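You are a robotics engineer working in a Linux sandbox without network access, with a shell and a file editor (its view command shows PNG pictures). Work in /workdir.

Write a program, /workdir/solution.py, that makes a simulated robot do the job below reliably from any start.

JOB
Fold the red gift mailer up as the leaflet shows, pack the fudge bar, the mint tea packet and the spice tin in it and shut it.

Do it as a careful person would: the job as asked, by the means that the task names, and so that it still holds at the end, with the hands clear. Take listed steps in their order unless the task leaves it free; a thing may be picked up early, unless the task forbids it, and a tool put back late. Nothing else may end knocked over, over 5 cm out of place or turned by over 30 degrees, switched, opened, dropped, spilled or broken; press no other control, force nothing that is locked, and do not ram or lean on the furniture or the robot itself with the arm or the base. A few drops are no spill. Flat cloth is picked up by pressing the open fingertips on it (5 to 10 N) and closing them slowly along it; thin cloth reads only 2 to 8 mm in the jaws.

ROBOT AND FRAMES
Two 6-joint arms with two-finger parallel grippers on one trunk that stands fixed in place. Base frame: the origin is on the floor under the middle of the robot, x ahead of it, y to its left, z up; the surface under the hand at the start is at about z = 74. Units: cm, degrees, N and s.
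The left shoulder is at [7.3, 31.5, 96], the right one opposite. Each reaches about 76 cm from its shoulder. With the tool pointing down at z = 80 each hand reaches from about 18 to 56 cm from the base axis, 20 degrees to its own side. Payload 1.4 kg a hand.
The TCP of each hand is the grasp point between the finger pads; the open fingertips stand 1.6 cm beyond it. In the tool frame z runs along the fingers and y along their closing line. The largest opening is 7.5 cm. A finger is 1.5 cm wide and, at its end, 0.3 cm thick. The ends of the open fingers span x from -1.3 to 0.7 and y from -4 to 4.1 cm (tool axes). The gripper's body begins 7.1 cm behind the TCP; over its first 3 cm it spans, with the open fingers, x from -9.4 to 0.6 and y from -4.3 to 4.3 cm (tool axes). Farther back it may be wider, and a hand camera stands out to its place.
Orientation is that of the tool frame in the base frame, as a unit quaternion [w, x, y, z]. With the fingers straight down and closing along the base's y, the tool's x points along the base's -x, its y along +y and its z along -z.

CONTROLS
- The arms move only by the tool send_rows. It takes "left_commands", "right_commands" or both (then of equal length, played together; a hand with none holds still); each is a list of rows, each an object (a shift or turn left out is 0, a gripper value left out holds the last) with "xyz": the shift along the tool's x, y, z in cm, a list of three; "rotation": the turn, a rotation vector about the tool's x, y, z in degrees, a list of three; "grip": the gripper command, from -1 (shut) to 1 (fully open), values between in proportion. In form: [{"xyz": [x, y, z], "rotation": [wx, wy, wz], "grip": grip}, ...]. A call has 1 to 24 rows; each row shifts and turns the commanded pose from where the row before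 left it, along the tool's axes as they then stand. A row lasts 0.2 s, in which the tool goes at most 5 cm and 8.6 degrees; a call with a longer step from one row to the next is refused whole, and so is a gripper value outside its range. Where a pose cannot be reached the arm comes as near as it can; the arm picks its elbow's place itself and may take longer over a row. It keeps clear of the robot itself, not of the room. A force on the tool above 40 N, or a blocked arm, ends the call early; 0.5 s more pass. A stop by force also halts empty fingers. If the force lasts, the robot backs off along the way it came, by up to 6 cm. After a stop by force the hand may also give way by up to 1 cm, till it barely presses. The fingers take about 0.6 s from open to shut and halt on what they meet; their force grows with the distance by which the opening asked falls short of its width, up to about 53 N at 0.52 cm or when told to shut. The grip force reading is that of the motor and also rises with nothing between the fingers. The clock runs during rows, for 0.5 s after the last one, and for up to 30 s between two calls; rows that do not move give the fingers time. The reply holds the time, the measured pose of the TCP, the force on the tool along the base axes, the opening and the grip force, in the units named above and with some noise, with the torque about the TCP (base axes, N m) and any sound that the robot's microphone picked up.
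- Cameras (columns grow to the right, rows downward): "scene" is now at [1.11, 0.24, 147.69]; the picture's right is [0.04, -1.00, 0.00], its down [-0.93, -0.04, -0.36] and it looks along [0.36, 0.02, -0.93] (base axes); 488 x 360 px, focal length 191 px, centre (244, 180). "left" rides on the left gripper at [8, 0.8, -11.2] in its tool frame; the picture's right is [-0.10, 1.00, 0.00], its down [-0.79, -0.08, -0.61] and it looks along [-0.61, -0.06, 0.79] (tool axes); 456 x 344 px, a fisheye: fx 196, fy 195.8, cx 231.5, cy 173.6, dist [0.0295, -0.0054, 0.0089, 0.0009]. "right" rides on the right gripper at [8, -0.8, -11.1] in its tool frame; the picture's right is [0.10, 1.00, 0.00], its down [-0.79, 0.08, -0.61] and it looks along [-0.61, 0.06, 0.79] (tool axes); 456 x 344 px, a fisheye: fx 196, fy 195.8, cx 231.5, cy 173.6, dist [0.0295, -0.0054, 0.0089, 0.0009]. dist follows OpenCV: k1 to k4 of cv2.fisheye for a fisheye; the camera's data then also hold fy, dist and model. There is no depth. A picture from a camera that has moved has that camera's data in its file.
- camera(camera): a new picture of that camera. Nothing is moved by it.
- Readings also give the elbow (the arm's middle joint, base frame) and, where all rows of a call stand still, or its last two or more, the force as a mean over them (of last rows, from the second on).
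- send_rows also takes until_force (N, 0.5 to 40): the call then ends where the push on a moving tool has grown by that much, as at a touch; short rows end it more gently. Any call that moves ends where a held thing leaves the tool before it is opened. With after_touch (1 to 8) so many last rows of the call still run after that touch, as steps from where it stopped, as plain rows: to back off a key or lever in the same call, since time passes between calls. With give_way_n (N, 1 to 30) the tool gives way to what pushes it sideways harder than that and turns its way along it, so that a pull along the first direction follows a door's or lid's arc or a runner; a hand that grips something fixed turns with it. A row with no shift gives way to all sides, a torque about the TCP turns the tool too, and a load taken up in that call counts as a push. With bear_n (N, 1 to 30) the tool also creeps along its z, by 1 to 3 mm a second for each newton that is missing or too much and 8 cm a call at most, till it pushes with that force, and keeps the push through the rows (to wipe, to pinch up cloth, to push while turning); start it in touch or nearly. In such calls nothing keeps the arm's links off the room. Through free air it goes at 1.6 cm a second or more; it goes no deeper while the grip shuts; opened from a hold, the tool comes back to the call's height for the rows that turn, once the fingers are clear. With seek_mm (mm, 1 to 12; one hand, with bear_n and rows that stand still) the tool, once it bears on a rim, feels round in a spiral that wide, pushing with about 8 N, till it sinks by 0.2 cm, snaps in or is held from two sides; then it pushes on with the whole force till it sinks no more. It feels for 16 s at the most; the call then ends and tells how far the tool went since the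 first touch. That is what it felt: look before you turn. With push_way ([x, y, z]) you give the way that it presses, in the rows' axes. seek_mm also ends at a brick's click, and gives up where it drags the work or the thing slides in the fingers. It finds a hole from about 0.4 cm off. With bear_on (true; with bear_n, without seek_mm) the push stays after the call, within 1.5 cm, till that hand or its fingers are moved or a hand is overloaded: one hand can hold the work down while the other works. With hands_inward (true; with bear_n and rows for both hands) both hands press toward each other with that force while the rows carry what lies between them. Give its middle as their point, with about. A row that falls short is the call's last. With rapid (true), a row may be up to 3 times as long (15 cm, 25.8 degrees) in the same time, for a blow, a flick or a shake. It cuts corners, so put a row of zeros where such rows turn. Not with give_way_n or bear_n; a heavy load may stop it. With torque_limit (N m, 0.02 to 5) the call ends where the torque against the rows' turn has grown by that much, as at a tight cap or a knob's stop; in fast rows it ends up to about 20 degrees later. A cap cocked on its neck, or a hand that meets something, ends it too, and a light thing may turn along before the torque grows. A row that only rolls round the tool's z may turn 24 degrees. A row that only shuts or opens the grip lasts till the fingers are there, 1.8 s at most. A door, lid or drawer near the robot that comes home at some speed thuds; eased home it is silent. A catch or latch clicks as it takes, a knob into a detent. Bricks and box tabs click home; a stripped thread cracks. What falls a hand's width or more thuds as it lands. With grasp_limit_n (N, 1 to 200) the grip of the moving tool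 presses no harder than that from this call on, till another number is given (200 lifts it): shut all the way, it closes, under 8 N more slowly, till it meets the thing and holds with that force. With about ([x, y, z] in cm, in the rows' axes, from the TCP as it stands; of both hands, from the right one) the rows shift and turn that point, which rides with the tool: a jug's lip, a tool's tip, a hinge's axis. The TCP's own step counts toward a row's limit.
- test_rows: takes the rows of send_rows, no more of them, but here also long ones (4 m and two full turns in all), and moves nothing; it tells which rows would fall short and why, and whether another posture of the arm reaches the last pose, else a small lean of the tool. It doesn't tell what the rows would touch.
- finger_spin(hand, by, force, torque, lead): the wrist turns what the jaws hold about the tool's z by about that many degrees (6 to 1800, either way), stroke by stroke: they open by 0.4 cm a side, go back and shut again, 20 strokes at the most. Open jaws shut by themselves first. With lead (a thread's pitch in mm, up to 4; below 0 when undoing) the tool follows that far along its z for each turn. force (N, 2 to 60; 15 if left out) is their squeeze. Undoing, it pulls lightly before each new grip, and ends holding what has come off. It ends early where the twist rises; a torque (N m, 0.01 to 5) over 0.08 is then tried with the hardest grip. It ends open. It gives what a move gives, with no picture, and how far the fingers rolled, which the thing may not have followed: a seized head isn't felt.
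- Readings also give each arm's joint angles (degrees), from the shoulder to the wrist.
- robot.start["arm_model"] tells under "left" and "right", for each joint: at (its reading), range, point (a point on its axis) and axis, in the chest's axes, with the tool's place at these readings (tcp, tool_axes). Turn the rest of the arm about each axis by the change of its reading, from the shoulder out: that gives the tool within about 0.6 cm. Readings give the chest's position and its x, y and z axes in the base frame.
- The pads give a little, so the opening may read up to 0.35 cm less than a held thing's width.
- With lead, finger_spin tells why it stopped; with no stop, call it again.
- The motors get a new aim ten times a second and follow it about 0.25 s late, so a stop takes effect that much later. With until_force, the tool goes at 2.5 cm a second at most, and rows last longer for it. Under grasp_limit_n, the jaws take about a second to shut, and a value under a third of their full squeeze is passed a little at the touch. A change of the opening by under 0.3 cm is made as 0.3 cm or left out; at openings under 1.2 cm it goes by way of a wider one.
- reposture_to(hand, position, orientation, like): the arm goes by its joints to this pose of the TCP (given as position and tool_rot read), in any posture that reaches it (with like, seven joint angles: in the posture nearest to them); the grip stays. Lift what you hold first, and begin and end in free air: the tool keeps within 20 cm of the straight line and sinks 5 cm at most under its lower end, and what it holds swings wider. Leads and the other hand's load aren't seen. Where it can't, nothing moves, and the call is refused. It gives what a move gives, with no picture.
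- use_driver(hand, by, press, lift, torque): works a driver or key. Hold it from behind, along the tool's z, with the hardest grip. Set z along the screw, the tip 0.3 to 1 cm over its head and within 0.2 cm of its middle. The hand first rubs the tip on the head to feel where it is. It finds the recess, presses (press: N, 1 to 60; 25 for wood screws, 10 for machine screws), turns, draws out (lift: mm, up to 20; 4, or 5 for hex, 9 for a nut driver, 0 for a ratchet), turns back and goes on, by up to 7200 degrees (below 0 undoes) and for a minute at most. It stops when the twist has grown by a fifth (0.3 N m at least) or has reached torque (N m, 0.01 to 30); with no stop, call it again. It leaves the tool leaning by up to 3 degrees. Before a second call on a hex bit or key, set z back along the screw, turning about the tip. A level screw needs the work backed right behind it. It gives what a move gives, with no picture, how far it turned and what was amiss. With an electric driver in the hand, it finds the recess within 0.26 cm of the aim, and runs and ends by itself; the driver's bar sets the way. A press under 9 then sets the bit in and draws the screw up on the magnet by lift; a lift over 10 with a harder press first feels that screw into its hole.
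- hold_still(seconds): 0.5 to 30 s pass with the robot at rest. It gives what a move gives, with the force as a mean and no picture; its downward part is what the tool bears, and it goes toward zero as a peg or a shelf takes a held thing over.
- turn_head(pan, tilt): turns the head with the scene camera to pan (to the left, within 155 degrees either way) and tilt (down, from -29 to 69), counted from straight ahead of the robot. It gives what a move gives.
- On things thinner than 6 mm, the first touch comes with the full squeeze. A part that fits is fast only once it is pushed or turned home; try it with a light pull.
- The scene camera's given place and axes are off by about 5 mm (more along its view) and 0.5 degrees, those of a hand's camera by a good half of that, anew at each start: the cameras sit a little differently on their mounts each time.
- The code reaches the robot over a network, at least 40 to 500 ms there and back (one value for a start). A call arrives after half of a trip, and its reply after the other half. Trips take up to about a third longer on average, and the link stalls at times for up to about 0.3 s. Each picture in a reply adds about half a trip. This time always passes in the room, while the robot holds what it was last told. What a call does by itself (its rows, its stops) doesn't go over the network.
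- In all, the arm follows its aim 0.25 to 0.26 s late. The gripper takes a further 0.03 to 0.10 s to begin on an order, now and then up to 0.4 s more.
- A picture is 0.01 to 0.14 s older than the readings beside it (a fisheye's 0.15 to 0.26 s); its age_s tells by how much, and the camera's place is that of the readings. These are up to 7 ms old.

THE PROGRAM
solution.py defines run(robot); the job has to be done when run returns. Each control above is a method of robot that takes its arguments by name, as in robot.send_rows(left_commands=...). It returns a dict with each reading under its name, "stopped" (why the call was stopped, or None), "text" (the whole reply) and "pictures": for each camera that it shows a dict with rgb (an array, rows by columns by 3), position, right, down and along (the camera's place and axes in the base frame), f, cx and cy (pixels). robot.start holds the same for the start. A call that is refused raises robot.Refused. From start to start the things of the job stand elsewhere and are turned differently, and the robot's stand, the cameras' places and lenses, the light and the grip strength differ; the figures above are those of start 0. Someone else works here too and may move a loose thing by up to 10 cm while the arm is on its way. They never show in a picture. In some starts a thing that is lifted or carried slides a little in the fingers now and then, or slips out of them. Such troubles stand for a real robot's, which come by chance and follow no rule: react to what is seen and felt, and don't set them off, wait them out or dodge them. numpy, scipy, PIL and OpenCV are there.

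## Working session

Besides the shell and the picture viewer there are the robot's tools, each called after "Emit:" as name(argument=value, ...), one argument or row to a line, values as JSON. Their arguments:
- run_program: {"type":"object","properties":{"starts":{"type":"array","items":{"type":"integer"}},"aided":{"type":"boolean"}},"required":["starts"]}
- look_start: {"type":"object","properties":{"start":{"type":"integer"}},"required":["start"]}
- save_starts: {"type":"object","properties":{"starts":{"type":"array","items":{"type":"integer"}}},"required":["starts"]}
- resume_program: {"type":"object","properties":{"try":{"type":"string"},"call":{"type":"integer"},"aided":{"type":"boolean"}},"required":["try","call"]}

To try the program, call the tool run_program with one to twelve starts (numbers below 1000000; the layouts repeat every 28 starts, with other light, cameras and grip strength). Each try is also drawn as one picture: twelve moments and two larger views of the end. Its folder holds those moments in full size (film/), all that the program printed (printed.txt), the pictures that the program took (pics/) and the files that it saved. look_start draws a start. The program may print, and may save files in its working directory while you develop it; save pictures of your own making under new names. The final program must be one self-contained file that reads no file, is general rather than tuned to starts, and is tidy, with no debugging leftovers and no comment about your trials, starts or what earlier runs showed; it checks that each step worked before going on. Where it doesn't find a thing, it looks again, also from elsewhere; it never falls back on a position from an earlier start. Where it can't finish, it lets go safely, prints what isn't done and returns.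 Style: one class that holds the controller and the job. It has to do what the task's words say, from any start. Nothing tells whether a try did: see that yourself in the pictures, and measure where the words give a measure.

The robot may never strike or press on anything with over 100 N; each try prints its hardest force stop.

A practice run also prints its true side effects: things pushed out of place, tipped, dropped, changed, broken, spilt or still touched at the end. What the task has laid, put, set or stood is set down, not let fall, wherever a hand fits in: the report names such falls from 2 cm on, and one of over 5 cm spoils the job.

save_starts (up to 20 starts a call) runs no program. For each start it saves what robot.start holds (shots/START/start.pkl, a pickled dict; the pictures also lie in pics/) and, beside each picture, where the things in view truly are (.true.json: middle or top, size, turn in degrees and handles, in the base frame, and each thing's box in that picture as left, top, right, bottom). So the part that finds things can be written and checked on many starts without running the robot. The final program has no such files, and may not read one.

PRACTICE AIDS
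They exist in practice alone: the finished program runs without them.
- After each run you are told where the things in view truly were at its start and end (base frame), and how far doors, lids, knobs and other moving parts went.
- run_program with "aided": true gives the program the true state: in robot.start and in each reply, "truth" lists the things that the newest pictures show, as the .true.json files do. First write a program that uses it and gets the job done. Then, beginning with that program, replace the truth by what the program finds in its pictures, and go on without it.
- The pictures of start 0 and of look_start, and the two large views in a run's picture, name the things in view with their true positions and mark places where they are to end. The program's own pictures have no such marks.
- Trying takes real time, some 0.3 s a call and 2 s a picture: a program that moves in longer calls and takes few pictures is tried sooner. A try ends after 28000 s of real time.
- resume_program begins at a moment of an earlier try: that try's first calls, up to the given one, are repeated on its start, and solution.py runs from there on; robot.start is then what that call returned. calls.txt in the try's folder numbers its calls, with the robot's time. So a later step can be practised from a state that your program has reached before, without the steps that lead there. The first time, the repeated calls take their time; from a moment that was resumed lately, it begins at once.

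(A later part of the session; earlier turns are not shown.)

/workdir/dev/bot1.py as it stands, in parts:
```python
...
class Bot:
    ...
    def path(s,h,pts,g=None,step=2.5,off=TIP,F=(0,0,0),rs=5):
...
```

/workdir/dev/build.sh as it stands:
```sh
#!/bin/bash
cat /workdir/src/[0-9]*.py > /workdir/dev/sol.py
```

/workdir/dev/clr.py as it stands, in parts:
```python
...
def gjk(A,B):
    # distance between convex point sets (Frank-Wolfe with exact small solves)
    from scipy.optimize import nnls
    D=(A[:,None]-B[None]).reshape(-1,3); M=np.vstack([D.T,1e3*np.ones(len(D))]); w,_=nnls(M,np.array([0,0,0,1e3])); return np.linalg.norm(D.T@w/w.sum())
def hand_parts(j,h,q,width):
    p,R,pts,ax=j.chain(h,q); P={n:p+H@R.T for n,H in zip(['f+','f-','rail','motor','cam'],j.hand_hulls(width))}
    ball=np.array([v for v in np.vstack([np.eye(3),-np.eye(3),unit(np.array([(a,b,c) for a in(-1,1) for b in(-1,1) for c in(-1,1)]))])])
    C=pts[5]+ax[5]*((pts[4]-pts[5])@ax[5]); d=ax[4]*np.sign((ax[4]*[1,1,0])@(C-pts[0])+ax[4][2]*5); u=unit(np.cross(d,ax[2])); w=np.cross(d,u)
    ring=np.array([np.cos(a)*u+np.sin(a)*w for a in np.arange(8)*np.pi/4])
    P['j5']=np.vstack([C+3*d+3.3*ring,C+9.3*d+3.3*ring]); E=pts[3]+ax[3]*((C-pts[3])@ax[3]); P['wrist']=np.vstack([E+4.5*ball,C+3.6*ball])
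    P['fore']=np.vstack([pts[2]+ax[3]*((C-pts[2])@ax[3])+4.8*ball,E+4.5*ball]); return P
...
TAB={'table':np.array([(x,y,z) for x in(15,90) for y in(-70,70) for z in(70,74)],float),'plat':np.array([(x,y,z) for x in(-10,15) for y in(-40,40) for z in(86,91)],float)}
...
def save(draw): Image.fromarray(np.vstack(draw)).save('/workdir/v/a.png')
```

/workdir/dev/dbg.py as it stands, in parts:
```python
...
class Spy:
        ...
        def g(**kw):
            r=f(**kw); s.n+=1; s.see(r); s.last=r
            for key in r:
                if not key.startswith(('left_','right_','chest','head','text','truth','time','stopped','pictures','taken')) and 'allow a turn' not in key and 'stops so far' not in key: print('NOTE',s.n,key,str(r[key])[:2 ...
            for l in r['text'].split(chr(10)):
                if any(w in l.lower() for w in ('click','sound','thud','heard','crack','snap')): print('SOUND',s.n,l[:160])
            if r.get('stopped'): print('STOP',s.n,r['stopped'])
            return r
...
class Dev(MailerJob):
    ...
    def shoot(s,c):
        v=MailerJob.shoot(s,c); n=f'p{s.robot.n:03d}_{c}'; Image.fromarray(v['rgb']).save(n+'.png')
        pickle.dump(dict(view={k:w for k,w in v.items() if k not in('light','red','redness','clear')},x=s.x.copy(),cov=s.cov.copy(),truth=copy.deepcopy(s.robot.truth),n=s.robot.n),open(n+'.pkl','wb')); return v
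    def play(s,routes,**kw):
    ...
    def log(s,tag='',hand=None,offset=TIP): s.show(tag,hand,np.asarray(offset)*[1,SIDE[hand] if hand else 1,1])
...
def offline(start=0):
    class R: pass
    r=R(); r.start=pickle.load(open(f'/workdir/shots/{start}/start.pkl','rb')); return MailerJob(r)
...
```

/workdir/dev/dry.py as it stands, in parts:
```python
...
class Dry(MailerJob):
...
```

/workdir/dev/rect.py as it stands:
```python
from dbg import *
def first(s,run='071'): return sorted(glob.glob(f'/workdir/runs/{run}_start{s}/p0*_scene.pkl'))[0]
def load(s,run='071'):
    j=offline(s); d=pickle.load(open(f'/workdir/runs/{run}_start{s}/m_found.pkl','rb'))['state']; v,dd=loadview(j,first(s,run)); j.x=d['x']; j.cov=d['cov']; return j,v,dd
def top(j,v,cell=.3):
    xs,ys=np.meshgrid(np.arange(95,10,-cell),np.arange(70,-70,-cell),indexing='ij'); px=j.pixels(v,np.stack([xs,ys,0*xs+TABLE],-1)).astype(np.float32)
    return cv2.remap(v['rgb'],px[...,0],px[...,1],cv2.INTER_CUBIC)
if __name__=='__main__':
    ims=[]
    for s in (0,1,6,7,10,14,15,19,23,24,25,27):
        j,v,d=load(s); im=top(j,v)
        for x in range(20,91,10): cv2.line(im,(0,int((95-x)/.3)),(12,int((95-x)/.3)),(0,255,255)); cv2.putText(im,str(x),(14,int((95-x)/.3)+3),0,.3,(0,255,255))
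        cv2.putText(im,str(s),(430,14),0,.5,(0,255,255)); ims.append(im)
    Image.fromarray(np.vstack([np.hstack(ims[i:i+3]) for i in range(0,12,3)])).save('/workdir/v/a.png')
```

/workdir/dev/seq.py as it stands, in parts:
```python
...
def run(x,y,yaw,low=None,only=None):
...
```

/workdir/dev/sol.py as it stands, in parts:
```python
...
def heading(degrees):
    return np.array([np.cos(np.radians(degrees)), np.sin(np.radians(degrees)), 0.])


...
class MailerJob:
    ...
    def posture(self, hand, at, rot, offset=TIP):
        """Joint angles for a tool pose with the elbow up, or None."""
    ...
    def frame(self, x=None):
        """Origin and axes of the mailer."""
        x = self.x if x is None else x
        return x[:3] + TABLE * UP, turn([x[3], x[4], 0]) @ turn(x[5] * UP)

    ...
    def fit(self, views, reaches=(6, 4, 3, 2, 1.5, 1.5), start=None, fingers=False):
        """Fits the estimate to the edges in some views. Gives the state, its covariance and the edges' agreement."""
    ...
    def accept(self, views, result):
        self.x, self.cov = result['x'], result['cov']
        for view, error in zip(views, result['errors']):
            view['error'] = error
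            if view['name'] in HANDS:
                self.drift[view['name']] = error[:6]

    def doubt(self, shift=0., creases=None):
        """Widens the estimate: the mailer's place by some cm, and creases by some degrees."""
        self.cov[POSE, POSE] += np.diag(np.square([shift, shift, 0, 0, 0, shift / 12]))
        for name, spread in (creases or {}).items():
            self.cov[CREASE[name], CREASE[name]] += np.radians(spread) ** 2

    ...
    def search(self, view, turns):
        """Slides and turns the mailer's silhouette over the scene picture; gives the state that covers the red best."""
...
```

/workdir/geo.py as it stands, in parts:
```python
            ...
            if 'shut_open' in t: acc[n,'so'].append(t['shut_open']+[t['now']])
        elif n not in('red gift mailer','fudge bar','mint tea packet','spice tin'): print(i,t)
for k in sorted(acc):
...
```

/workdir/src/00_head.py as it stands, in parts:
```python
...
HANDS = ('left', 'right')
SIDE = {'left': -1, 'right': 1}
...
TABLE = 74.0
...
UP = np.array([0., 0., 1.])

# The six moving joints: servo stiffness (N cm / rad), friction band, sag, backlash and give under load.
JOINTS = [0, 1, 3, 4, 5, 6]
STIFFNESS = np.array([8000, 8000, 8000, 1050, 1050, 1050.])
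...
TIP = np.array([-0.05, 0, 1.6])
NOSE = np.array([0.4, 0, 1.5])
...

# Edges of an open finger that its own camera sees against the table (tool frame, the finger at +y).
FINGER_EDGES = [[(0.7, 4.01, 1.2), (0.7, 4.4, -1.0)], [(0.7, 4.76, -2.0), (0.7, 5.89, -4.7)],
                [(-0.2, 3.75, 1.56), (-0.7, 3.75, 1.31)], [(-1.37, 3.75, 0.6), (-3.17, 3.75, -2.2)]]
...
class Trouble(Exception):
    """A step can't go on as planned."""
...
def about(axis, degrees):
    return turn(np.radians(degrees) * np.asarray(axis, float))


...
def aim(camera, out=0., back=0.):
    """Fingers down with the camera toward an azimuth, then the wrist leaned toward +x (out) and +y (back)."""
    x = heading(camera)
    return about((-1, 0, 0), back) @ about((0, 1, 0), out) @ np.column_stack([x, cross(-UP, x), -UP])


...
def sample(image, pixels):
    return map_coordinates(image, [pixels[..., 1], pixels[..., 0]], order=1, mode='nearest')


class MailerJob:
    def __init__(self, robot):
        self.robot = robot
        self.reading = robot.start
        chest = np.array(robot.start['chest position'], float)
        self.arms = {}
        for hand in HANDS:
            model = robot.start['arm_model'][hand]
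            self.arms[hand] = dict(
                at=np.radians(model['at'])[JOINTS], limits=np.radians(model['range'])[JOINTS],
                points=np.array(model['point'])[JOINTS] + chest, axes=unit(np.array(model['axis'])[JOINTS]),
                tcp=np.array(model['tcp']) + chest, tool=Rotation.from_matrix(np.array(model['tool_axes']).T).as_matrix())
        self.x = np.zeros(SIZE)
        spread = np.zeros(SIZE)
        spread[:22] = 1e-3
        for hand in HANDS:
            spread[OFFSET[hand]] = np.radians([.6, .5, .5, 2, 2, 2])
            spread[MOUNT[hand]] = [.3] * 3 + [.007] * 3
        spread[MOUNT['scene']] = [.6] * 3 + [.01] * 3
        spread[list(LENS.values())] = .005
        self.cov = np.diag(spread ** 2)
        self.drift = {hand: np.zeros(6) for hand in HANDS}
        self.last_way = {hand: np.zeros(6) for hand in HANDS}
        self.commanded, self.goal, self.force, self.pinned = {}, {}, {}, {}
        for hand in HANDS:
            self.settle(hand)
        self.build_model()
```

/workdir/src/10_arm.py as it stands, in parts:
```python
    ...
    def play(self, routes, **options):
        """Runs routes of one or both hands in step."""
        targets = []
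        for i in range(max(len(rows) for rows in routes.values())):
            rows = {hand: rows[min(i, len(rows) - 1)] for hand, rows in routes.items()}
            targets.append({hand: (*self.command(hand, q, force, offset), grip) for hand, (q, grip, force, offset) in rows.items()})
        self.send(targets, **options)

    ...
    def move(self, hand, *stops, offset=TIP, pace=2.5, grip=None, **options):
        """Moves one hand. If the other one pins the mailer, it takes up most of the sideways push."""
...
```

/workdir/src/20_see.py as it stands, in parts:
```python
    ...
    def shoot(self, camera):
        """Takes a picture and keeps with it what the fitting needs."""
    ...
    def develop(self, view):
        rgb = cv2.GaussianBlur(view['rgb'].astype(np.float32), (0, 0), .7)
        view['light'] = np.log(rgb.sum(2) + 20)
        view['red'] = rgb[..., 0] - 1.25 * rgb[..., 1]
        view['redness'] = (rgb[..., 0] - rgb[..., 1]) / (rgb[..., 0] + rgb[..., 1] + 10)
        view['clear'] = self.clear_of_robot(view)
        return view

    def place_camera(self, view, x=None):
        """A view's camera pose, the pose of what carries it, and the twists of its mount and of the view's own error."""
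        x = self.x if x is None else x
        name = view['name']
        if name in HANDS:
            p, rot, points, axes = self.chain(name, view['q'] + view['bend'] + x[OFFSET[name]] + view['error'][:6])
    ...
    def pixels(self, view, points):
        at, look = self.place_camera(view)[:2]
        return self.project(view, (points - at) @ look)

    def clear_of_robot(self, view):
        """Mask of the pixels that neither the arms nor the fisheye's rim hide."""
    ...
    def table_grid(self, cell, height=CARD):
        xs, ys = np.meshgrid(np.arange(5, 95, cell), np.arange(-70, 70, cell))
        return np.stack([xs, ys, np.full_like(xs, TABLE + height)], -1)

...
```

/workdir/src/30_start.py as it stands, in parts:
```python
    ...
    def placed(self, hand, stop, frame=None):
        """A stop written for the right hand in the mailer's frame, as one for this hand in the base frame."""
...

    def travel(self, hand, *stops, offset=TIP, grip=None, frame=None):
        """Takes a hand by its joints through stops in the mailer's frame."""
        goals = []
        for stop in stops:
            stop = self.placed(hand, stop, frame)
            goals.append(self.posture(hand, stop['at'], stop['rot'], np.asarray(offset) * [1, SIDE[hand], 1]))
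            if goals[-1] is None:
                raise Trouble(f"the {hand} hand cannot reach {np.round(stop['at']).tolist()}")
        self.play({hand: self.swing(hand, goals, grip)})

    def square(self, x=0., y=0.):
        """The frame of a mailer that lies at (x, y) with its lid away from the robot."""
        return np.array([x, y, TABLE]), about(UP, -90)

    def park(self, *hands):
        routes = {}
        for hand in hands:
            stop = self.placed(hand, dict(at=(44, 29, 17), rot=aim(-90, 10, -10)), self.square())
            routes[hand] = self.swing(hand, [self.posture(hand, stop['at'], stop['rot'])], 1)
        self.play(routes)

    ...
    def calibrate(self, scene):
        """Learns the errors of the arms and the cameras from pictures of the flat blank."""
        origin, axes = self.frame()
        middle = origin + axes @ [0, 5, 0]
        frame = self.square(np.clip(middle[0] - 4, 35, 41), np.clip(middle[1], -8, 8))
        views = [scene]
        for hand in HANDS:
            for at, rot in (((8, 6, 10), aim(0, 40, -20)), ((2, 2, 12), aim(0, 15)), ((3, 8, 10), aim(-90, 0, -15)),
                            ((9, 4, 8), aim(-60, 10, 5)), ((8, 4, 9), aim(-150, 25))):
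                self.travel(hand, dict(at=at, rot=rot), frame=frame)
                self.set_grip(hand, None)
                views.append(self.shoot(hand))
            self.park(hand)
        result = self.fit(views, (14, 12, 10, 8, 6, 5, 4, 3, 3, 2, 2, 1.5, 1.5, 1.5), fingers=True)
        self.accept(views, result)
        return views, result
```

```bash
cd /workdir; python3 - <<'E'
s=open('src/20_see.py').read()
s=s.replace("""        view['clear'] = self.clear_of_robot(view)
        return view
""","""        view['clear'] = self.clear_of_robot(view)
        tint = -np.diff(np.log(rgb + 6))
        pixel = self.pixels(view, self.table_grid(1, 0)[22:-22, 28:56])
        pixel = pixel[(sample(view['clear'], pixel) > 0) & (sample(view['redness'], pixel) < .28)]
        for i, name in enumerate(('warm', 'yellow')):
            view[name] = tint[..., i] - (np.median(sample(tint[..., i], pixel)) if len(pixel) else 0)
        return view
""")
open('src/20_see.py','w').write(s)
s=open('src/00_head.py').read()
s=s.replace("""
# The six moving joints""","""
# Half the length and width of each treat, and their common height.
TREATS = {'fudge bar': (4.25, 2.1), 'mint tea packet': (3.5, 2.4), 'spice tin': (2.7, 2.7)}
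THICK = 1.8

# The six moving joints""")
open('src/00_head.py','w').write(s)
s=open('dev/dbg.py').read()
s=s.replace("('light','red','redness','clear')","('light','red','redness','clear','warm','yellow')")
open('dev/dbg.py','w').write(s)
E
cat > src/25_table.py <<'E'

    # ---------------------------------------------------------------- the table, the leaflet and the treats

    def survey(self, view):
        """Finds the table's near edge as a line x = a + b y, and the leaflet's outline on the table."""
        ys = np.arange(-50, 50.1)
        a, b = np.meshgrid(np.arange(16, 40, .25), np.linspace(-.08, .08, 17))
        lines = np.stack(np.broadcast_arrays(a[..., None] + b[..., None] * ys, ys, TABLE), -1)
        inner, outer = (self.pixels(view, lines + [step, 0, 0]) for step in (.8, -.8))
        wood = np.hypot(sample(view['warm'], inner), sample(view['yellow'], inner)) < .15
        steps = np.clip(sample(view['light'], inner) - sample(view['light'], outer), -.2, .5) * wood * sample(view['clear'], outer)
        best = steps.sum(2).argmax()
        self.edge = np.array([a.flat[best], b.flat[best]])
        grid = self.table_grid(.5, 0)
        pixel = self.pixels(view, grid)
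        paper = (sample(view['warm'] + view['yellow'], pixel) < -.27) & (sample(view['clear'], pixel) > 0)
        paper &= (grid[..., 0] > self.edge[0] + 30) & (np.abs(grid[..., 1]) < 48)
        _, labels, stats, _ = cv2.connectedComponentsWithStats(paper.astype(np.uint8))
        large = np.isin(labels, 1 + np.flatnonzero(stats[1:, cv2.CC_STAT_AREA] > 300))
        outline = cv2.convexHull(np.argwhere(large.T).astype(np.int32)) if large.any() else np.array([[-1, -1]])
        inside = cv2.fillConvexPoly(np.zeros(large.shape, np.uint8), outline, 1)
        self.leaflet_map = cv2.distanceTransform(1 - inside, cv2.DIST_L2, 5) / 2

    def from_leaflet(self, points):
        cells = np.clip((points[..., :2] - [5, -70]) * 2, 0, [179, 279]).astype(int)
        return self.leaflet_map[cells[..., 1], cells[..., 0]]

    def from_edge(self, points):
        return points[..., 0] - self.edge[0] - self.edge[1] * points[..., 1]

    def match_treat(self, view, name, grid, yaws):
        """Slides a treat's shape over its colour on a grid of places; gives the best score and (x, y, yaw)."""
        pixel, cell = self.pixels(view, grid), grid[0, 1, 0] - grid[0, 0, 0]
        warm, yellow, clear = (sample(view[key], pixel) for key in ('warm', 'yellow', 'clear'))
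        green = np.clip(-warm / .3 - .3, 0, 1) * (yellow > -.2)
        if name == 'mint tea packet':
            colour = green
        elif name == 'fudge bar':
            colour = np.clip(-(warm + yellow) / .16 - .4, 0, 1) * (warm > -.27)
        else:
            colour = np.clip(yellow / .4, -.2, 1) * (np.abs(warm) < .15)
        blot = np.ones((1 + 2 * round(.4 / cell),) * 2, np.uint8)
        colour = cv2.morphologyEx((colour * clear).astype(np.float32), cv2.MORPH_CLOSE, blot)
        reach = round(6.5 / cell)
        places = np.stack(np.meshgrid(*[np.arange(-reach, reach + 1) * cell] * 2), -1)
        ray = (grid.mean((0, 1)) - self.place_camera(view)[0])
        allowed = (self.from_leaflet(grid) > 2) & (self.from_edge(grid) > -1) & (np.abs(grid[..., 1]) < 60)
        best = 0., None
        for yaw in yaws:
            if name == 'spice tin':
                outside = np.linalg.norm(places, axis=-1) - 1.7
            else:
                levels = np.linspace(-THICK, 0, 5)[:, None, None, None]
                outside = (np.abs((places + levels * ray[:2] / ray[2]) @ about(UP, yaw)[:2, :2]) - TREATS[name]).max(-1).min(0)
            inner, ring = np.clip(.5 - outside / cell, 0, 1), np.clip(.5 - (outside - 1.2) / cell, 0, 1)
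            shape = inner / inner.sum() - (ring - inner) / (ring - inner).sum()
            scores = cv2.filter2D(colour, -1, shape.astype(np.float32), borderType=cv2.BORDER_REPLICATE) * allowed
            if scores.max() > best[0]:
                best = scores.max(), np.array([*grid.reshape(-1, 3)[scores.argmax(), :2], yaw])
        return best

    def find_treat(self, view, name, near=None, reach=13., level=0.):
        """Where a view shows a treat that lies at a height over the table, anywhere or near a place, or None."""
        def patch(middle, reach, cell):
            steps = np.arange(-reach, reach + cell / 2, cell)
            return np.stack(np.broadcast_arrays(middle[0] + steps, middle[1] + steps[:, None], TABLE + level + THICK), -1)

        grid = self.table_grid(.5, level + THICK) if near is None else patch(near, reach + 6, .5)
        yaws = np.zeros(1) if name == 'spice tin' else np.arange(0, 180, 15.)
        place = self.match_treat(view, name, grid, yaws)[1]
        if place is None:
            return None
        score, place = self.match_treat(view, name, patch(place, 8, .15), place[2] + (yaws - yaws.mean()) / 7)
        self.score = score
        return place if score > (.15 if name == 'spice tin' else .4) else None
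E
bash dev/build.sh; cd dev; cat > d1.py <<'E'
from rect import *
import json
def report(j,v,truth,tag):
    t0=time.time(); j.survey(v); g=j.table_grid(.5,0); P=g[j.leaflet_map==0]
    out=f'{tag} edge {j.edge[0]:.1f} {j.edge[1]:.2f} leaf '+(f'x{P[:,0].min():.0f} @0:{min([95,*P[abs(P[:,1])<7,0]]):.0f} y{P[P[:,0]<P[:,0].min()+9,1].min():.0f}..{P[P[:,0]<P[:,0].min()+9,1].max():.0f}' if len(P) else '-')
    for n in TREATS:
        j.score=0; p=j.find_treat(v,n); t=truth.get(n)
        out+=f' | {j.score:.2f}'+(' none' if p is None else ' ?' if t is None else f' {p[0]-t["centre"][0]:.1f},{p[1]-t["centre"][1]:.1f}'+(f',{(p[2]-t["yaw"]+90)%180-90:.0f}' if 'tin' not in n else ''))
    print(out)
for s in (0,1,6,7,10,14,15,19,23,24,25,27):
    j,v,d=load(s); f=f'/workdir/runs/071_start{s}/m_cal.pkl'
    if os.path.exists(f): j.x=pickle.load(open(f,'rb'))['state']['x']
    report(j,v,d['truth'],f'P{s}'+'c'*os.path.exists(f))
for s in range(28):
    if s in (0,1,6,7,10,14,15,19,23,24,25,27): continue
    j=offline(s); j.robot.camera=lambda camera:j.robot.start; v=j.shoot('scene')
    report(j,v,{t['name']:t for t in json.load(open(f'/workdir/shots/{s}/pics/000_scene.true.json'))['things']},f'S{s}')
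E
time python3 d1.py
```

```text
P0c edge 19.8 0.01 leaf x68 @0:70 y-28..16 | 0.75 0.7,-0.2,1 | 0.72 0.4,-0.7,-2 | 0.49 -0.2,-1.1
P1c edge 19.0 -0.01 leaf x69 @0:70 y-23..22 | 0.82 -0.8,-0.1,1 | 0.78 -0.8,-0.0,1 | 0.55 -0.6,-0.8
P6 edge 29.5 0.00 leaf x79 @0:80 y-25..18 | 0.65 -0.3,-0.5,2 | 0.75 -0.2,-0.4,-1 | 0.57 0.2,-0.7
P7c edge 20.0 0.01 leaf x65 @0:66 y-18..24 | 0.80 0.3,0.1,0 | 0.75 -0.0,-0.3,-1 | 0.55 0.4,-0.4
P10 edge 19.2 -0.01 leaf x70 @0:72 y-21..24 | 0.79 -1.3,0.6,2 | 0.82 -1.3,0.5,1 | 0.49 -0.5,-0.1
P14c edge 20.0 -0.02 leaf x71 @0:72 y-19..26 | 0.76 0.3,-0.0,2 | 0.77 0.2,-0.1,-1 | 0.54 0.8,-0.5
P15 edge 19.8 0.00 leaf x69 @0:70 y-26..16 | 0.67 0.1,1.2,4 | 0.79 -0.1,0.9,-1 | 0.50 0.3,0.5
P19c edge 25.0 0.01 leaf x77 @0:78 y-13..31 | 0.86 0.6,0.6,-0 | 0.79 0.7,0.3,1 | 0.59 -0.1,0.2
P23c edge 20.5 0.01 leaf x68 @0:68 y-36..8 | 0.86 0.2,-0.1,-2 | 0.78 0.3,-0.5,2 | 0.57 -0.4,-0.1
P24c edge 20.2 -0.01 leaf x74 @0:74 y-26..18 | 0.83 -0.5,0.4,1 | 0.76 -0.4,0.4,-2 | 0.56 0.1,0.1
P25 edge 31.0 -0.01 leaf x86 @0:86 y-13..32 | 0.72 1.0,0.9,-1 | 0.72 0.9,0.8,-0 | 0.56 1.6,0.8
P27c edge 18.5 0.00 leaf x64 @0:66 y-8..37 | 0.84 0.3,0.1,-1 | 0.75 0.3,-0.5,0 | 0.61 -0.2,-0.6
S2 edge 18.5 0.01 leaf x52 @0:94 y-48..-38 | 0.74 0.1,0.3,1 | 0.05 none | 0.60 0.0,-0.0
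S3 edge 18.0 0.00 leaf x51 @0:61 y-48..-12 | 0.77 -0.1,0.8,2 | 0.80 -0.3,0.4,0 | 0.62 -0.4,0.1
S4 edge 29.8 -0.01 leaf x64 @0:74 y-48..-12 | 0.57 0.2,1.2,-0 | 0.70 0.2,1.4,1 | 0.20 41.6,46.2
S5 edge 24.8 -0.01 leaf x76 @0:76 y-13..16 | 0.55 45.4,12.1,28 | 0.00 none | 0.53 0.7,-0.6
S8 edge 17.8 -0.01 leaf x62 @0:65 y-22..4 | 0.80 -0.4,-0.6,3 | 0.04 none | 0.62 0.9,-2.7
S9 edge 31.2 -0.01 leaf x82 @0:82 y-24..12 | 0.82 1.5,1.2,-1 | 0.43 1.2,1.1,10 | 0.61 2.0,0.5
S11 edge 24.8 -0.01 leaf x77 @0:77 y-14..31 | 0.73 -0.3,-0.1,-4 | 0.77 -0.5,-0.2,-2 | 0.19 31.1,52.1
S12 edge 26.2 -0.01 leaf x77 @0:78 y-18..22 | 0.44 31.7,-68.1,27 | 0.76 0.7,-1.4,-2 | 0.55 1.2,-0.6
S13 edge 24.5 0.00 leaf x71 @0:71 y-6..33 | 0.73 -0.9,0.1,-1 | 0.67 -0.8,-0.1,-2 | 0.21 -1.5,46.2
S16 edge 19.8 0.00 leaf x62 @0:68 y-48..14 | 0.65 -1.3,0.5,2 | 0.78 -0.5,0.2,0 | 0.64 -0.3,-0.1
S17 edge 20.2 0.00 leaf x65 @0:68 y-48..27 | 0.76 0.4,0.7,4 | 0.38 none | 0.24 -30.1,21.4
S18 edge 29.2 0.00 leaf x81 @0:81 y-2..20 | 0.72 0.6,0.2,-1 | 0.51 0.4,0.1,-7 | 0.18 14.6,65.0
S20 edge 25.0 0.01 leaf x71 @0:74 y-48..25 | 0.34 none | 0.76 0.2,-0.1,-1 | 0.27 -0.6,1.8
S21 edge 29.2 0.00 leaf x76 @0:76 y-48..36 | 0.58 1.3,1.0,-6 | 0.83 1.0,0.5,1 | 0.21 8.4,75.5
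S22 edge 24.2 0.00 leaf x60 @0:66 y-48..6 | 0.57 -35.3,-69.4,6 | 0.01 none | 0.19 20.3,-27.7
S26 edge 25.2 -0.01 leaf x82 @0:82 y-20..26 | 0.54 0.9,0.4,5 | 0.69 0.8,0.4,1 | 0.49 1.1,0.4
real	0m7.414s
user	0m7.069s
sys	0m0.364s
```

```bash
cd /workdir; sed -i "s/return place if score > (.15 if name == 'spice tin' else .4) else None/return place if score > (.33 if name == 'spice tin' else .5) else None/" src/25_table.py
cat > dev/d1.py <<'E'
from dry import *
j=Dry()
for lean in (30,):
  for x in range(70,20,-3):
    out=f'{x} '
    for y in range(20,-55,-3):
        az=np.degrees(np.arctan2(-55-y,14-x)); rot=about(heading(az+90),lean)@aim(az)
        q=j.posture('right',np.array([x,y,TABLE]),rot,NOSE)
        if q is None: out+='  .'; continue
        d=min(gjk(P,TAB['plat']) for P in hand_parts(j,'right',q,0).values()); L=j.arms['right']['limits']; m=np.degrees(np.minimum(q-L[:,0],L[:,1]-q)).min()
        out+='  p' if d<3 else '  L' if m<4 else f'{np.hypot(x-6,y+30):3.0f}'
    print(out)
E
cd dev; python3 d1.py
```

```text
70   .  .  .  .  .  .  .  .  .  .  .  .  .  .  .  .  .  .  .  .  .  .  .  .  .
67   .  .  .  .  .  .  .  .  .  .  .  .  .  .  .  .  .  .  .  .  .  .  .  .  .
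64   .  .  .  .  .  .  .  .  .  .  . 60 60 59 59 58 58 58 58 58 59 59 60  .  .
61   .  .  .  .  .  .  .  . 61 60 59 58 57 56 56 55 55 55 55 55 56 57 57 58 59
58   .  .  .  .  .  .  . 60 58 57 56 55 54 53 53 52 52 52 52 52 53 54 54 55 56
55   .  .  .  .  . 60 59 57 55 54 53 52 51 50 50 49 49 49 49 49 50 51 52 53 54
52   .  .  .  . 60 58 56 54 53 51 50 49 48 47 47 46 46 46 46 47 47 48 49 50 51
49   .  .  . 59 57 55 54 52 50 49 47 46 45 44 44 43 43 43 43 44 44 45 46 47 48
46   .  . 59 57 55 53 51 49 48 46 45 43 42 41 41 40 40 40 40 41 41 42 43 44 46
43   . 60 57 55 53 51 49 47 45 44 42 41 40 39 38 37 37 37 37 38 38 39 40 42 43
40  60 58 56 53 51 49 47 45 43 41 39 38 37 36 35 34 34 34 34 35 35 36 38 39 40
37  59 56 54 51 49 47 45 42 40 39 37 35 34 33 32 31 31 31 31 32 33 34 35 36 38
34  57 55 52 50 47 45 43 40 38 36 34 33 31 30 29 28 28 28 28 29 30 31 32 34 36
31  56 53 51 48 45 43 41 38 36 34 32 30 29 27 26 25 25 25 25 26 27 28 30 31 33
28  55 52 49 47 44 41 39 36 34 32 30 28 26 25 23 23 22 22 22 23 24 26 27 29 31
25  53 51 48 45 42 40 37 35 32 30 28 25 24 22 21 20  p  p 19 20 21 23 25 27 29
22   p  p  p  p  p  p  p  p  p  p  p  p  p  p  p  p  p  p  p  p  p 21 23 25 27
```

```bash
cd /workdir; python3 - <<'E'
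s=open('src/00_head.py').read()
s=s.replace("""
# Edges of an open finger""","""
# Places where a finger can push the flat blank's right half, with the way into the card; and how the blank slides.
PUSH_PLACES = ([((24.2, y), 180) for y in (-2.7, 0, 2.7)] + [((x, 5.2), -90) for x in (17, 21.5)]
               + [((x, -5.2), 90) for x in (17, 21.5)] + [((x, -12.95), 90) for x in (3, 7.5)]
               + [((14.05, -8.6), 180), ((14.05, 8.6), 180), ((14.34, 19.5), 180), ((11.5, 22.2), -110),
                  ((7.48, 26.5), 180), ((2.5, 30.58), -90)])
SLIDE_CENTRE = 6.2j
SLIDE_RADIUS = 15.

# Edges of an open finger""")
open('src/00_head.py','w').write(s)
E
cat > src/35_push.py <<'E'

    # ---------------------------------------------------------------- pushing the blank into place

    def outline(self):
        """Points round the flat blank, as complex numbers."""
        half = np.array([4 - 13j, 11.6 - 12.5j, 14 - 11j, 24.2 - 5j, 24.2, 24.2 + 5j, 14 + 11j, 14.3 + 21.2j, 7.3 + 29.3j, 3 + 30.6j])
        return np.r_[half, -half.conj()]

    def look_up(self, values, places):
        """Reads a map on the half-centimetre table grid at complex places."""
        return values[np.clip(2 * places.imag + 140, 0, 279).astype(int), np.clip(2 * places.real - 10, 0, 179).astype(int)]

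    def work_place(self):
        """The pose (place, yaw) nearest to the best one that leaves room between the table's edge and the leaflet."""
        x, y, yaw = np.meshgrid(np.arange(33, 44, .5), np.arange(-6, 6.1), [-90, -94, -98])
        corners = (x + 1j * y)[..., None] + np.exp(1j * np.radians(yaw))[..., None] * self.outline()
        cost = (np.abs(x - 38.5) + .2 * np.abs(y) + .1 * (-90 - yaw) + 5 * np.maximum(x - 39 + (yaw + 90) / 2.5, 0)
                + 3 * np.maximum(self.edge[0] + 10.5 - x, 0) + 3 * np.maximum(2 - self.look_up(self.leaflet_map, corners).min(-1), 0))
        best = cost.argmin()
        return x.flat[best] + 1j * y.flat[best], np.radians(yaw.flat[best])

    def misplaced(self, place, yaw, goal, slack=1.):
        """How many cm the blank has to go till it is near enough to a goal."""
        off, swing = place - goal[0], (yaw - goal[1] + np.pi) % (2 * np.pi) - np.pi
        return (np.hypot(np.maximum(np.abs(off.real) - slack, 0), np.maximum(np.abs(off.imag) - 2 * slack, 0))
                + SLIDE_RADIUS * np.maximum(np.abs(swing) - np.radians(2.5) * slack, 0))

    def slide(self, contact, force, length):
        """The blank's shift and turn in its own frame, when a finger at a contact pushes it for some length."""
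        spin = ((contact - SLIDE_CENTRE).conj() * force).imag / SLIDE_RADIUS ** 2
        length = length / np.abs(force + 1j * spin * (contact - SLIDE_CENTRE))
        angle = spin * length
        return (force - 1j * spin * SLIDE_CENTRE) * length * np.exp(.5j * angle) * np.sinc(angle / (2 * np.pi)), angle

    def plan_pushes(self, goal, obstacles=(), sides_only=False):
        """Beam search for strokes (hand, contact, inward, force, length, place, yaw) that bring the blank to a goal."""
        grid = self.table_grid(.5, 0)
        places = grid[..., 0] + 1j * grid[..., 1]
        free = np.min([np.abs(places - complex(*at[:2])) for at in obstacles] + [np.full(places.shape, 99.)], 0)
        card_cost = 8 * np.maximum(2 - self.leaflet_map, 0) + 8 * np.maximum(12 - grid[..., 0], 0) + 4 * np.maximum(5.5 - free, 0)
        barred = (self.from_edge(grid) < 2) | (grid[..., 0] < 26) | (self.leaflet_map < 6) | (free < 6.5)
        finger_cost = [np.where(barred | (np.abs(places - complex(*self.arms[hand]['points'][0, :2])) > 59), 999,
                                .1 * np.maximum(-SIDE[hand] * -grid[..., 1], 0)) for hand in HANDS]
        spots = [(complex(side * x, y), np.exp(1j * np.radians(90 + side * (way - 90))), np.exp(1j * np.radians(slant)))
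                 for (x, y), way in PUSH_PLACES for side in (1, -1) for slant in (-10, 0, 10) if x > 20 or not sides_only]
        contact, inward, slant = np.array(spots).T[..., None]
        lengths = np.array([1, 2, 3.5, 6, 9, 13])
        shift, spin = self.slide(contact, inward * slant, lengths)
        place, yaw, spent, plans = np.array([complex(*self.x[:2])]), self.x[5:6], np.zeros(1), [[]]
        for _ in range(14):
            facing = np.exp(1j * yaw)[:, None, None]
            to_place, to_yaw = place[:, None, None] + facing * shift, yaw[:, None, None] + spin
            to_facing = np.exp(1j * to_yaw)
            landing = place[:, None, None] + facing * (contact - 2 * inward)
            by_hand = np.array([np.maximum(self.look_up(cost, to_place + to_facing * contact), self.look_up(cost, landing))
                                for cost in finger_cost])
            by_hand = np.maximum.accumulate(by_hand, -1)
            middle = to_place + to_facing * SLIDE_CENTRE
            strain = (self.look_up(card_cost, to_place[..., None] + to_facing[..., None] * self.outline()).max(-1)
                      + 8 * np.maximum(self.edge[0] + 8 - middle.real, 0))
            cost = spent[:, None, None] + 3 + .1 * lengths + by_hand.min(0) + np.maximum.accumulate(strain, -1)
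            left = self.misplaced(to_place, to_yaw, goal, .5)
            order = np.argsort(cost + left + 3 * (left > 0), None)[:6000]
            cells = np.round([middle.real.flat[order] / 1.5, middle.imag.flat[order] / 1.5, to_yaw.flat[order] * 10])
            order = order[np.sort(np.unique(cells, axis=1, return_index=True)[1])[:100]]
            plans = [plans[i] + [(HANDS[by_hand[:, i, k, n].argmin()], contact[k, 0], inward[k, 0], (inward * slant)[k, 0], lengths[n],
                                  to_place[i, k, n], to_yaw[i, k, n])] for i, k, n in zip(*np.unravel_index(order, cost.shape))]
            place, yaw, spent = to_place.flat[order], to_yaw.flat[order], cost.flat[order]
            if left.flat[order[0]] == 0:
                break
        self.plan_cost = spent[0], left.flat[order[0]]
        return plans[0]

    def stroke(self, hand, contact, inward, force, length):
        """Sets the shut fingers on the table beside the blank and pushes it along an arc."""
        def stop(at, **more):
            at = complex(*self.x[:2]) + np.exp(1j * self.x[5]) * at
            camera = np.degrees(np.angle(14 - 55j * SIDE[hand] - at))
            return dict(at=np.array([at.real, at.imag, TABLE + more.pop('z', 0)]), rot=about(heading(camera + 90), 30) @ aim(camera), **more)

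        shift, spin = self.slide(contact, force, np.linspace(0, length, 2 + int(length / 3)))
        path = np.r_[contact - 2 * inward, shift + np.exp(1j * spin) * (contact - .5 * inward)]
        ways = np.exp(1j * (self.x[5] + np.angle(np.diff(path))))
        self.reach(hand, stop(path[0], z=9), offset=NOSE, grip=-1)
        self.move(hand, stop(path[0], z=1), stop(path[0], pace=.5), dict(push=-4 * UP, rows=2),
                  *[stop(at, pace=.8, push=(1.5 * way.real, 1.5 * way.imag, -4)) for at, way in zip(path[1:], ways)], offset=NOSE)
        self.log('pushed', hand, NOSE)
        back = path[-1] - np.exp(1j * spin[-1]) * inward
        self.move(hand, stop(back, z=.3, pace=.5), stop(back, z=9), offset=NOSE)

    def align(self, goal, sides_only=False):
        """Pushes the blank, stroke by stroke, till it lies at a goal."""
        hand = None
        for _ in range(30):
            if self.misplaced(complex(*self.x[:2]), self.x[5], goal) == 0:
                break
            plan = self.plan_pushes(goal, self.treats.values(), sides_only)
            if hand not in (None, plan[0][0]):
                self.park(hand)
            hand = plan[0][0]
            self.log(f'plan {len(plan)} {np.round(self.plan_cost, 1)} {hand} {plan[0][1]:.1f} {plan[0][4]} to {plan[0][5]:.1f} {np.degrees(plan[0][6]):.0f}')
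            self.stroke(*plan[0][:5])
            self.x[[0, 1, 5]] = plan[0][5].real, plan[0][5].imag, plan[0][6]
            self.track()
        else:
            raise Trouble('the blank does not go where it is pushed')
        if hand:
            self.park(hand)

    def track(self):
        """Finds the mailer again in a scene picture, after it may have slid."""
        view = self.shoot('scene')
        self.x = self.search(view, range(-32, 33, 4))
        self.doubt(3)
        self.accept([view], self.fit([view]))
        self.log(f'track {self.x[0]:.1f},{self.x[1]:.1f} {np.degrees(self.x[5]):.0f}')
        return view
E
python3 - <<'E'
s=open('/workdir/src/30_start.py').read()
old=s[s.index("    def travel("):s.index("    def square(")]
new='''    def reach(self, hand, *stops, offset=TIP, grip=None, **options):
        """Takes a hand by its joints through stops in the base frame."""
        goals = [self.posture(hand, stop['at'], stop['rot'], offset) for stop in stops]
        if any(goal is None for goal in goals):
            raise Trouble(f"the {hand} hand cannot reach {np.round(stops[-1]['at']).tolist()}")
        self.play({hand: self.swing(hand, goals, grip)}, **options)

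    def travel(self, hand, *stops, offset=TIP, grip=None, frame=None, **options):
        self.reach(hand, *[self.placed(hand, stop, frame) for stop in stops], offset=np.asarray(offset) * [1, SIDE[hand], 1],
                   grip=grip, **options)

'''
s=s.replace(old,new)
s=s.replace("frame = self.square(np.clip(middle[0] - 4, 35, 41), np.clip(middle[1], -8, 8))","frame = self.square(np.clip(middle[0] - 4, 35, 38), np.clip(middle[1], -4, 4))")
open('/workdir/src/30_start.py','w').write(s)
s=open('/workdir/src/00_head.py').read()
open('/workdir/src/00_head.py','w').write(s)
s=open('/workdir/src/10_arm.py').read()
s=s.replace("self.commanded, self.goal, self.force, self.pinned = {}, {}, {}, {}","self.commanded, self.goal, self.force, self.pinned, self.treats = {}, {}, {}, {}, {}")
open('/workdir/src/10_arm.py','w').write(s)
E
sed -i 's/-SIDE\[hand\] \* -grid/SIDE[hand] * grid/' src/35_push.py
bash dev/build.sh; cd dev; cat > d1.py <<'E'
from rect import *
import json
ims=[]
for s in eval(sys.argv[1]):
    if os.path.exists(f'/workdir/runs/071_start{s}'): j,v,d=load(s)
    else:
        j=offline(s); j.robot.camera=lambda camera:j.robot.start; v=j.shoot('scene'); t=json.load(open(f'/workdir/shots/{s}/pics/000_scene.true.json'))['things'][0]; j.x[:2]=t['centre'][:2]; j.x[5]=np.radians(t['yaw'])
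    j.survey(v); goal=j.work_place(); t0=time.time(); plan=j.plan_pushes(goal)
    print(s,f'{goal[0]:.1f} {np.degrees(goal[1]):.0f}',len(plan),np.round(j.plan_cost,1),f'{time.time()-t0:.1f}s',''.join(p[0][0] for p in plan),[float(p[4]) for p in plan])
    im=top(j,v); f=lambda z:np.stack([(70-z.imag)/.3,(95-z.real)/.3],-1).astype(np.int32)
    for k,p in enumerate(plan):
        o=f(p[5]+np.exp(1j*p[6])*j.outline()); cv2.polylines(im,[cv2.convexHull(o)],True,(0,255,255) if k<len(plan)-1 else (255,255,255),1); cv2.putText(im,str(k),tuple(int(a) for a in f(np.array(p[5]+np.exp(1j*p[6])*p[1]))),0,.4,(0,0,255))
    ims.append(im)
ims+=[0*ims[0]]*(-len(ims)%3)
Image.fromarray(np.vstack([np.hstack(ims[i:i+3]) for i in range(0,len(ims),3)])).save('/workdir/v/a.png')
E
python3 d1.py "(0,1,6,7,10,14,15,19,23,24,25,27)"
```

```text
0 38.5+0.0j -90 3 [11.8  0. ] 0.1s rll [13.0, 13.0, 2.0]
1 38.5+0.0j -90 7 [28.6  0. ] 0.2s rrlrrlr [13.0, 13.0, 13.0, 9.0, 13.0, 13.0, 1.0]
6 40.0+0.0j -94 4 [16.4  0. ] 0.1s rlrl [13.0, 9.0, 13.0, 9.0]
7 36.0+1.0j -90 7 [33.2  0. ] 0.2s lllrrll [13.0, 13.0, 13.0, 13.0, 13.0, 13.0, 1.0]
10 38.5+0.0j -90 5 [24.4  0. ] 0.1s llrll [13.0, 13.0, 13.0, 9.0, 6.0]
14 38.5+0.0j -90 3 [11.1  0. ] 0.1s rll [6.0, 13.0, 2.0]
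15 38.5-1.0j -90 4 [16.2  0. ] 0.1s rlrl [13.0, 13.0, 13.0, 3.5]
19 38.5+0.0j -90 5 [21.5  0. ] 0.2s lrrrl [13.0, 13.0, 13.0, 13.0, 13.0]
23 38.0+0.0j -94 8 [33.3  0. ] 0.2s llrlrlrr [13.0, 13.0, 13.0, 13.0, 13.0, 9.0, 13.0, 6.0]
24 38.5+0.0j -90 9 [52.4  0. ] 0.2s rlrlrrlrr [6.0, 9.0, 13.0, 13.0, 13.0, 13.0, 13.0, 6.0, 6.0]
25 41.5+0.0j -98 2 [7.9 0. ] 0.0s lr [13.0, 6.0]
27 34.5-1.0j -90 6 [24.4  0. ] 0.2s llrlrl [13.0, 13.0, 9.0, 13.0, 9.0, 6.0]
```

View /workdir/v/a.png

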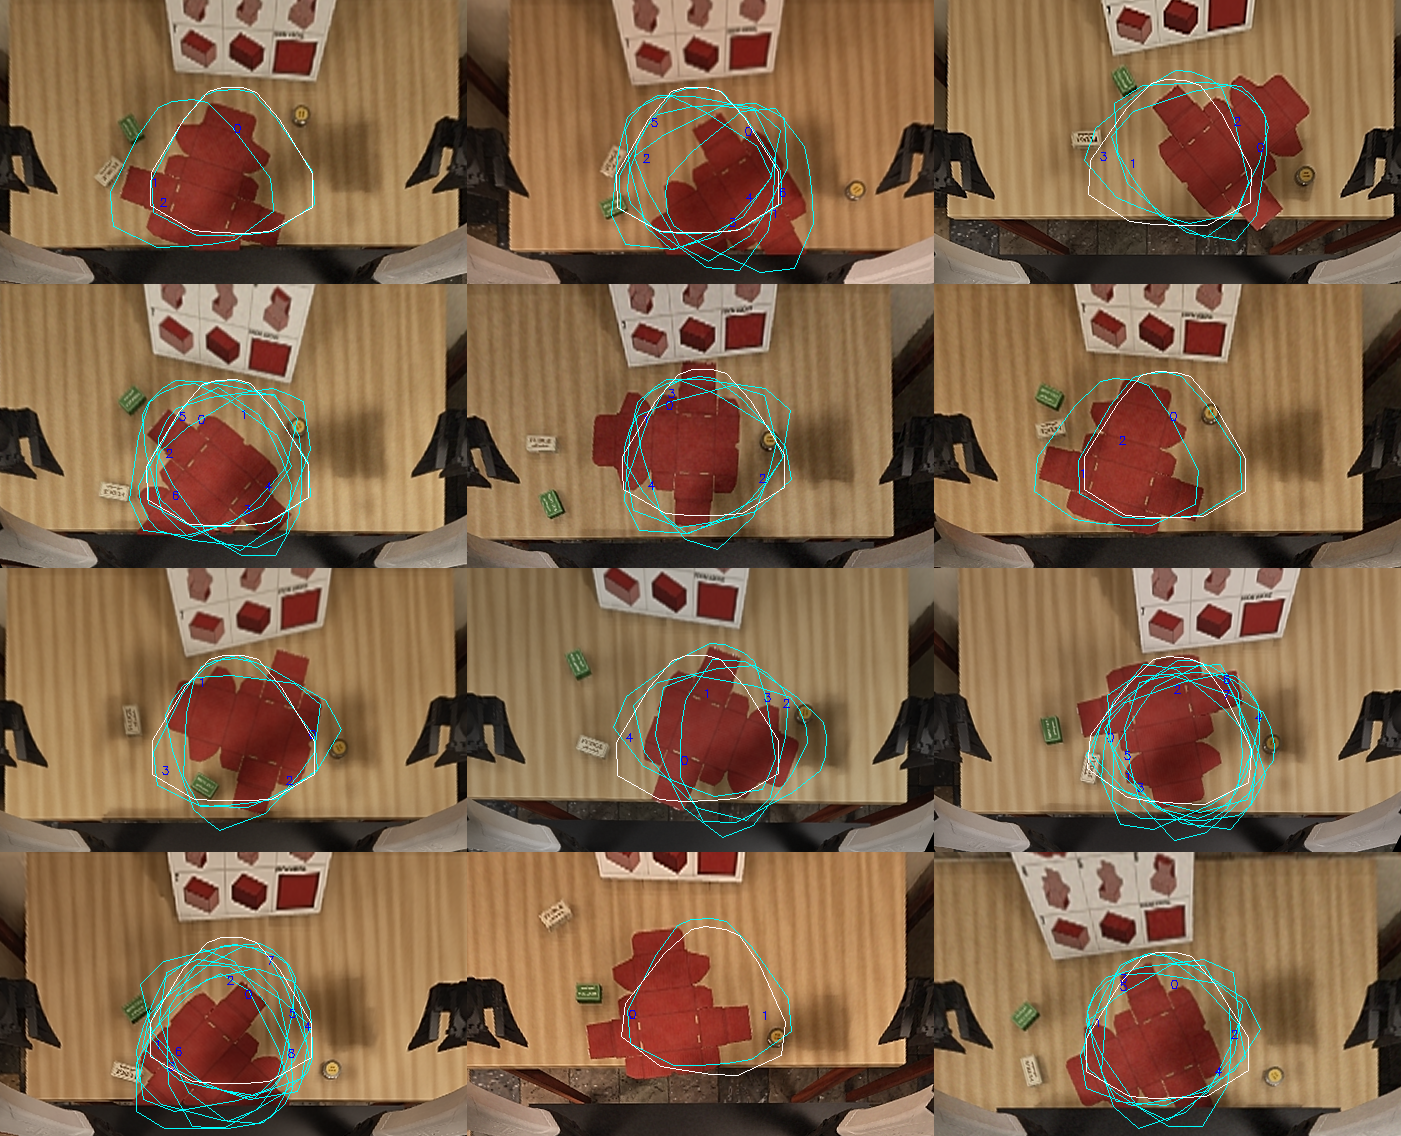

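```bash
cd /workdir/dev; cat > d1.py <<'E'
from seq import *
low=[]; print(run(38.5,0,-90,low)); P=np.vstack(low); P[:,0]=abs(P[:,0])
for y in range(36,-24,-3):
    print(f'{y:3d}',' '.join(f'{P[m,2].min():.1f}' if (m:=(abs(P[:,0]-x)<=1.5)&(abs(P[:,1]-y)<=1.5)).any() else ' . ' for x in range(12,58,3)))
print('   ',' '.join(f'{x:3d}' for x in range(12,58,3)))
E
python3 d1.py
```

```text
 36  .   .   .   .   .   .   .   .   .   .   .   .   .   .   .   . 
 33  .   .   .   .   .   .   .   .   .   .   .   .   .   .   .   . 
 30  .   .   .   .   .   .   .   .   .   .   .   .   .   .   .   . 
 27  .   .   .   .   .   .   .   .   .   .   .   .   .   .   .   . 
 24 -0.2  .   .   .   .   .   .   .   .   .   .   .   .   .   .   . 
 21  .   .   .   .   .   .   .   .   .   .   .   .   .   .   .   . 
 18  .   .   .  2.9 3.1  .   .   .   .   .   .   .   .   .   .   . 
 15  .   .   .  2.9 3.1  .   .   .   .   .   .   .   .   .   .   . 
 12  .   .   .  2.9  .   .   .   .   .   .   .   .   .   .   .   . 
  9 2.3  .  1.5 2.0  .   .   .   .   .   .   .   .   .   .   .   . 
  6 2.3 1.6 1.8 2.6  .   .   .   .   .   .   .   .   .   .   .   . 
  3 1.9 3.3 3.1 2.9 3.1  .   .   .   .   .   .   .   .   .   .   . 
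  0 1.5 1.5 0.2 1.0 0.2 2.0 3.0  .   .   .   .   .   .   .   .   . 
 -3 2.2 1.2 0.5 0.4 -0.1 1.4 1.6 3.2 2.5  .   .   .   .   .   .   . 
 -6 2.3 1.6  .  2.9  .   .   .   .   .   .   .   .   .   .   .   . 
 -9 2.3 3.3  .  2.9  .   .   .   .   .   .   .   .   .   .   .   . 
-12  .   .   .   .   .   .   .   .   .   .   .   .   .   .   .   . 
-15  .   .   .   .   .   .  2.2 2.1  .  3.1  .   .   .   .   .   . 
-18  .   .   .   .   .   .   .   .   .   .   .   .   .   .   .   . 
-21  .   .   .   .   .   .   .   .   .   .   .   .   .   .   .   . 
     12  15  18  21  24  27  30  33  36  39  42  45  48  51  54  57
```

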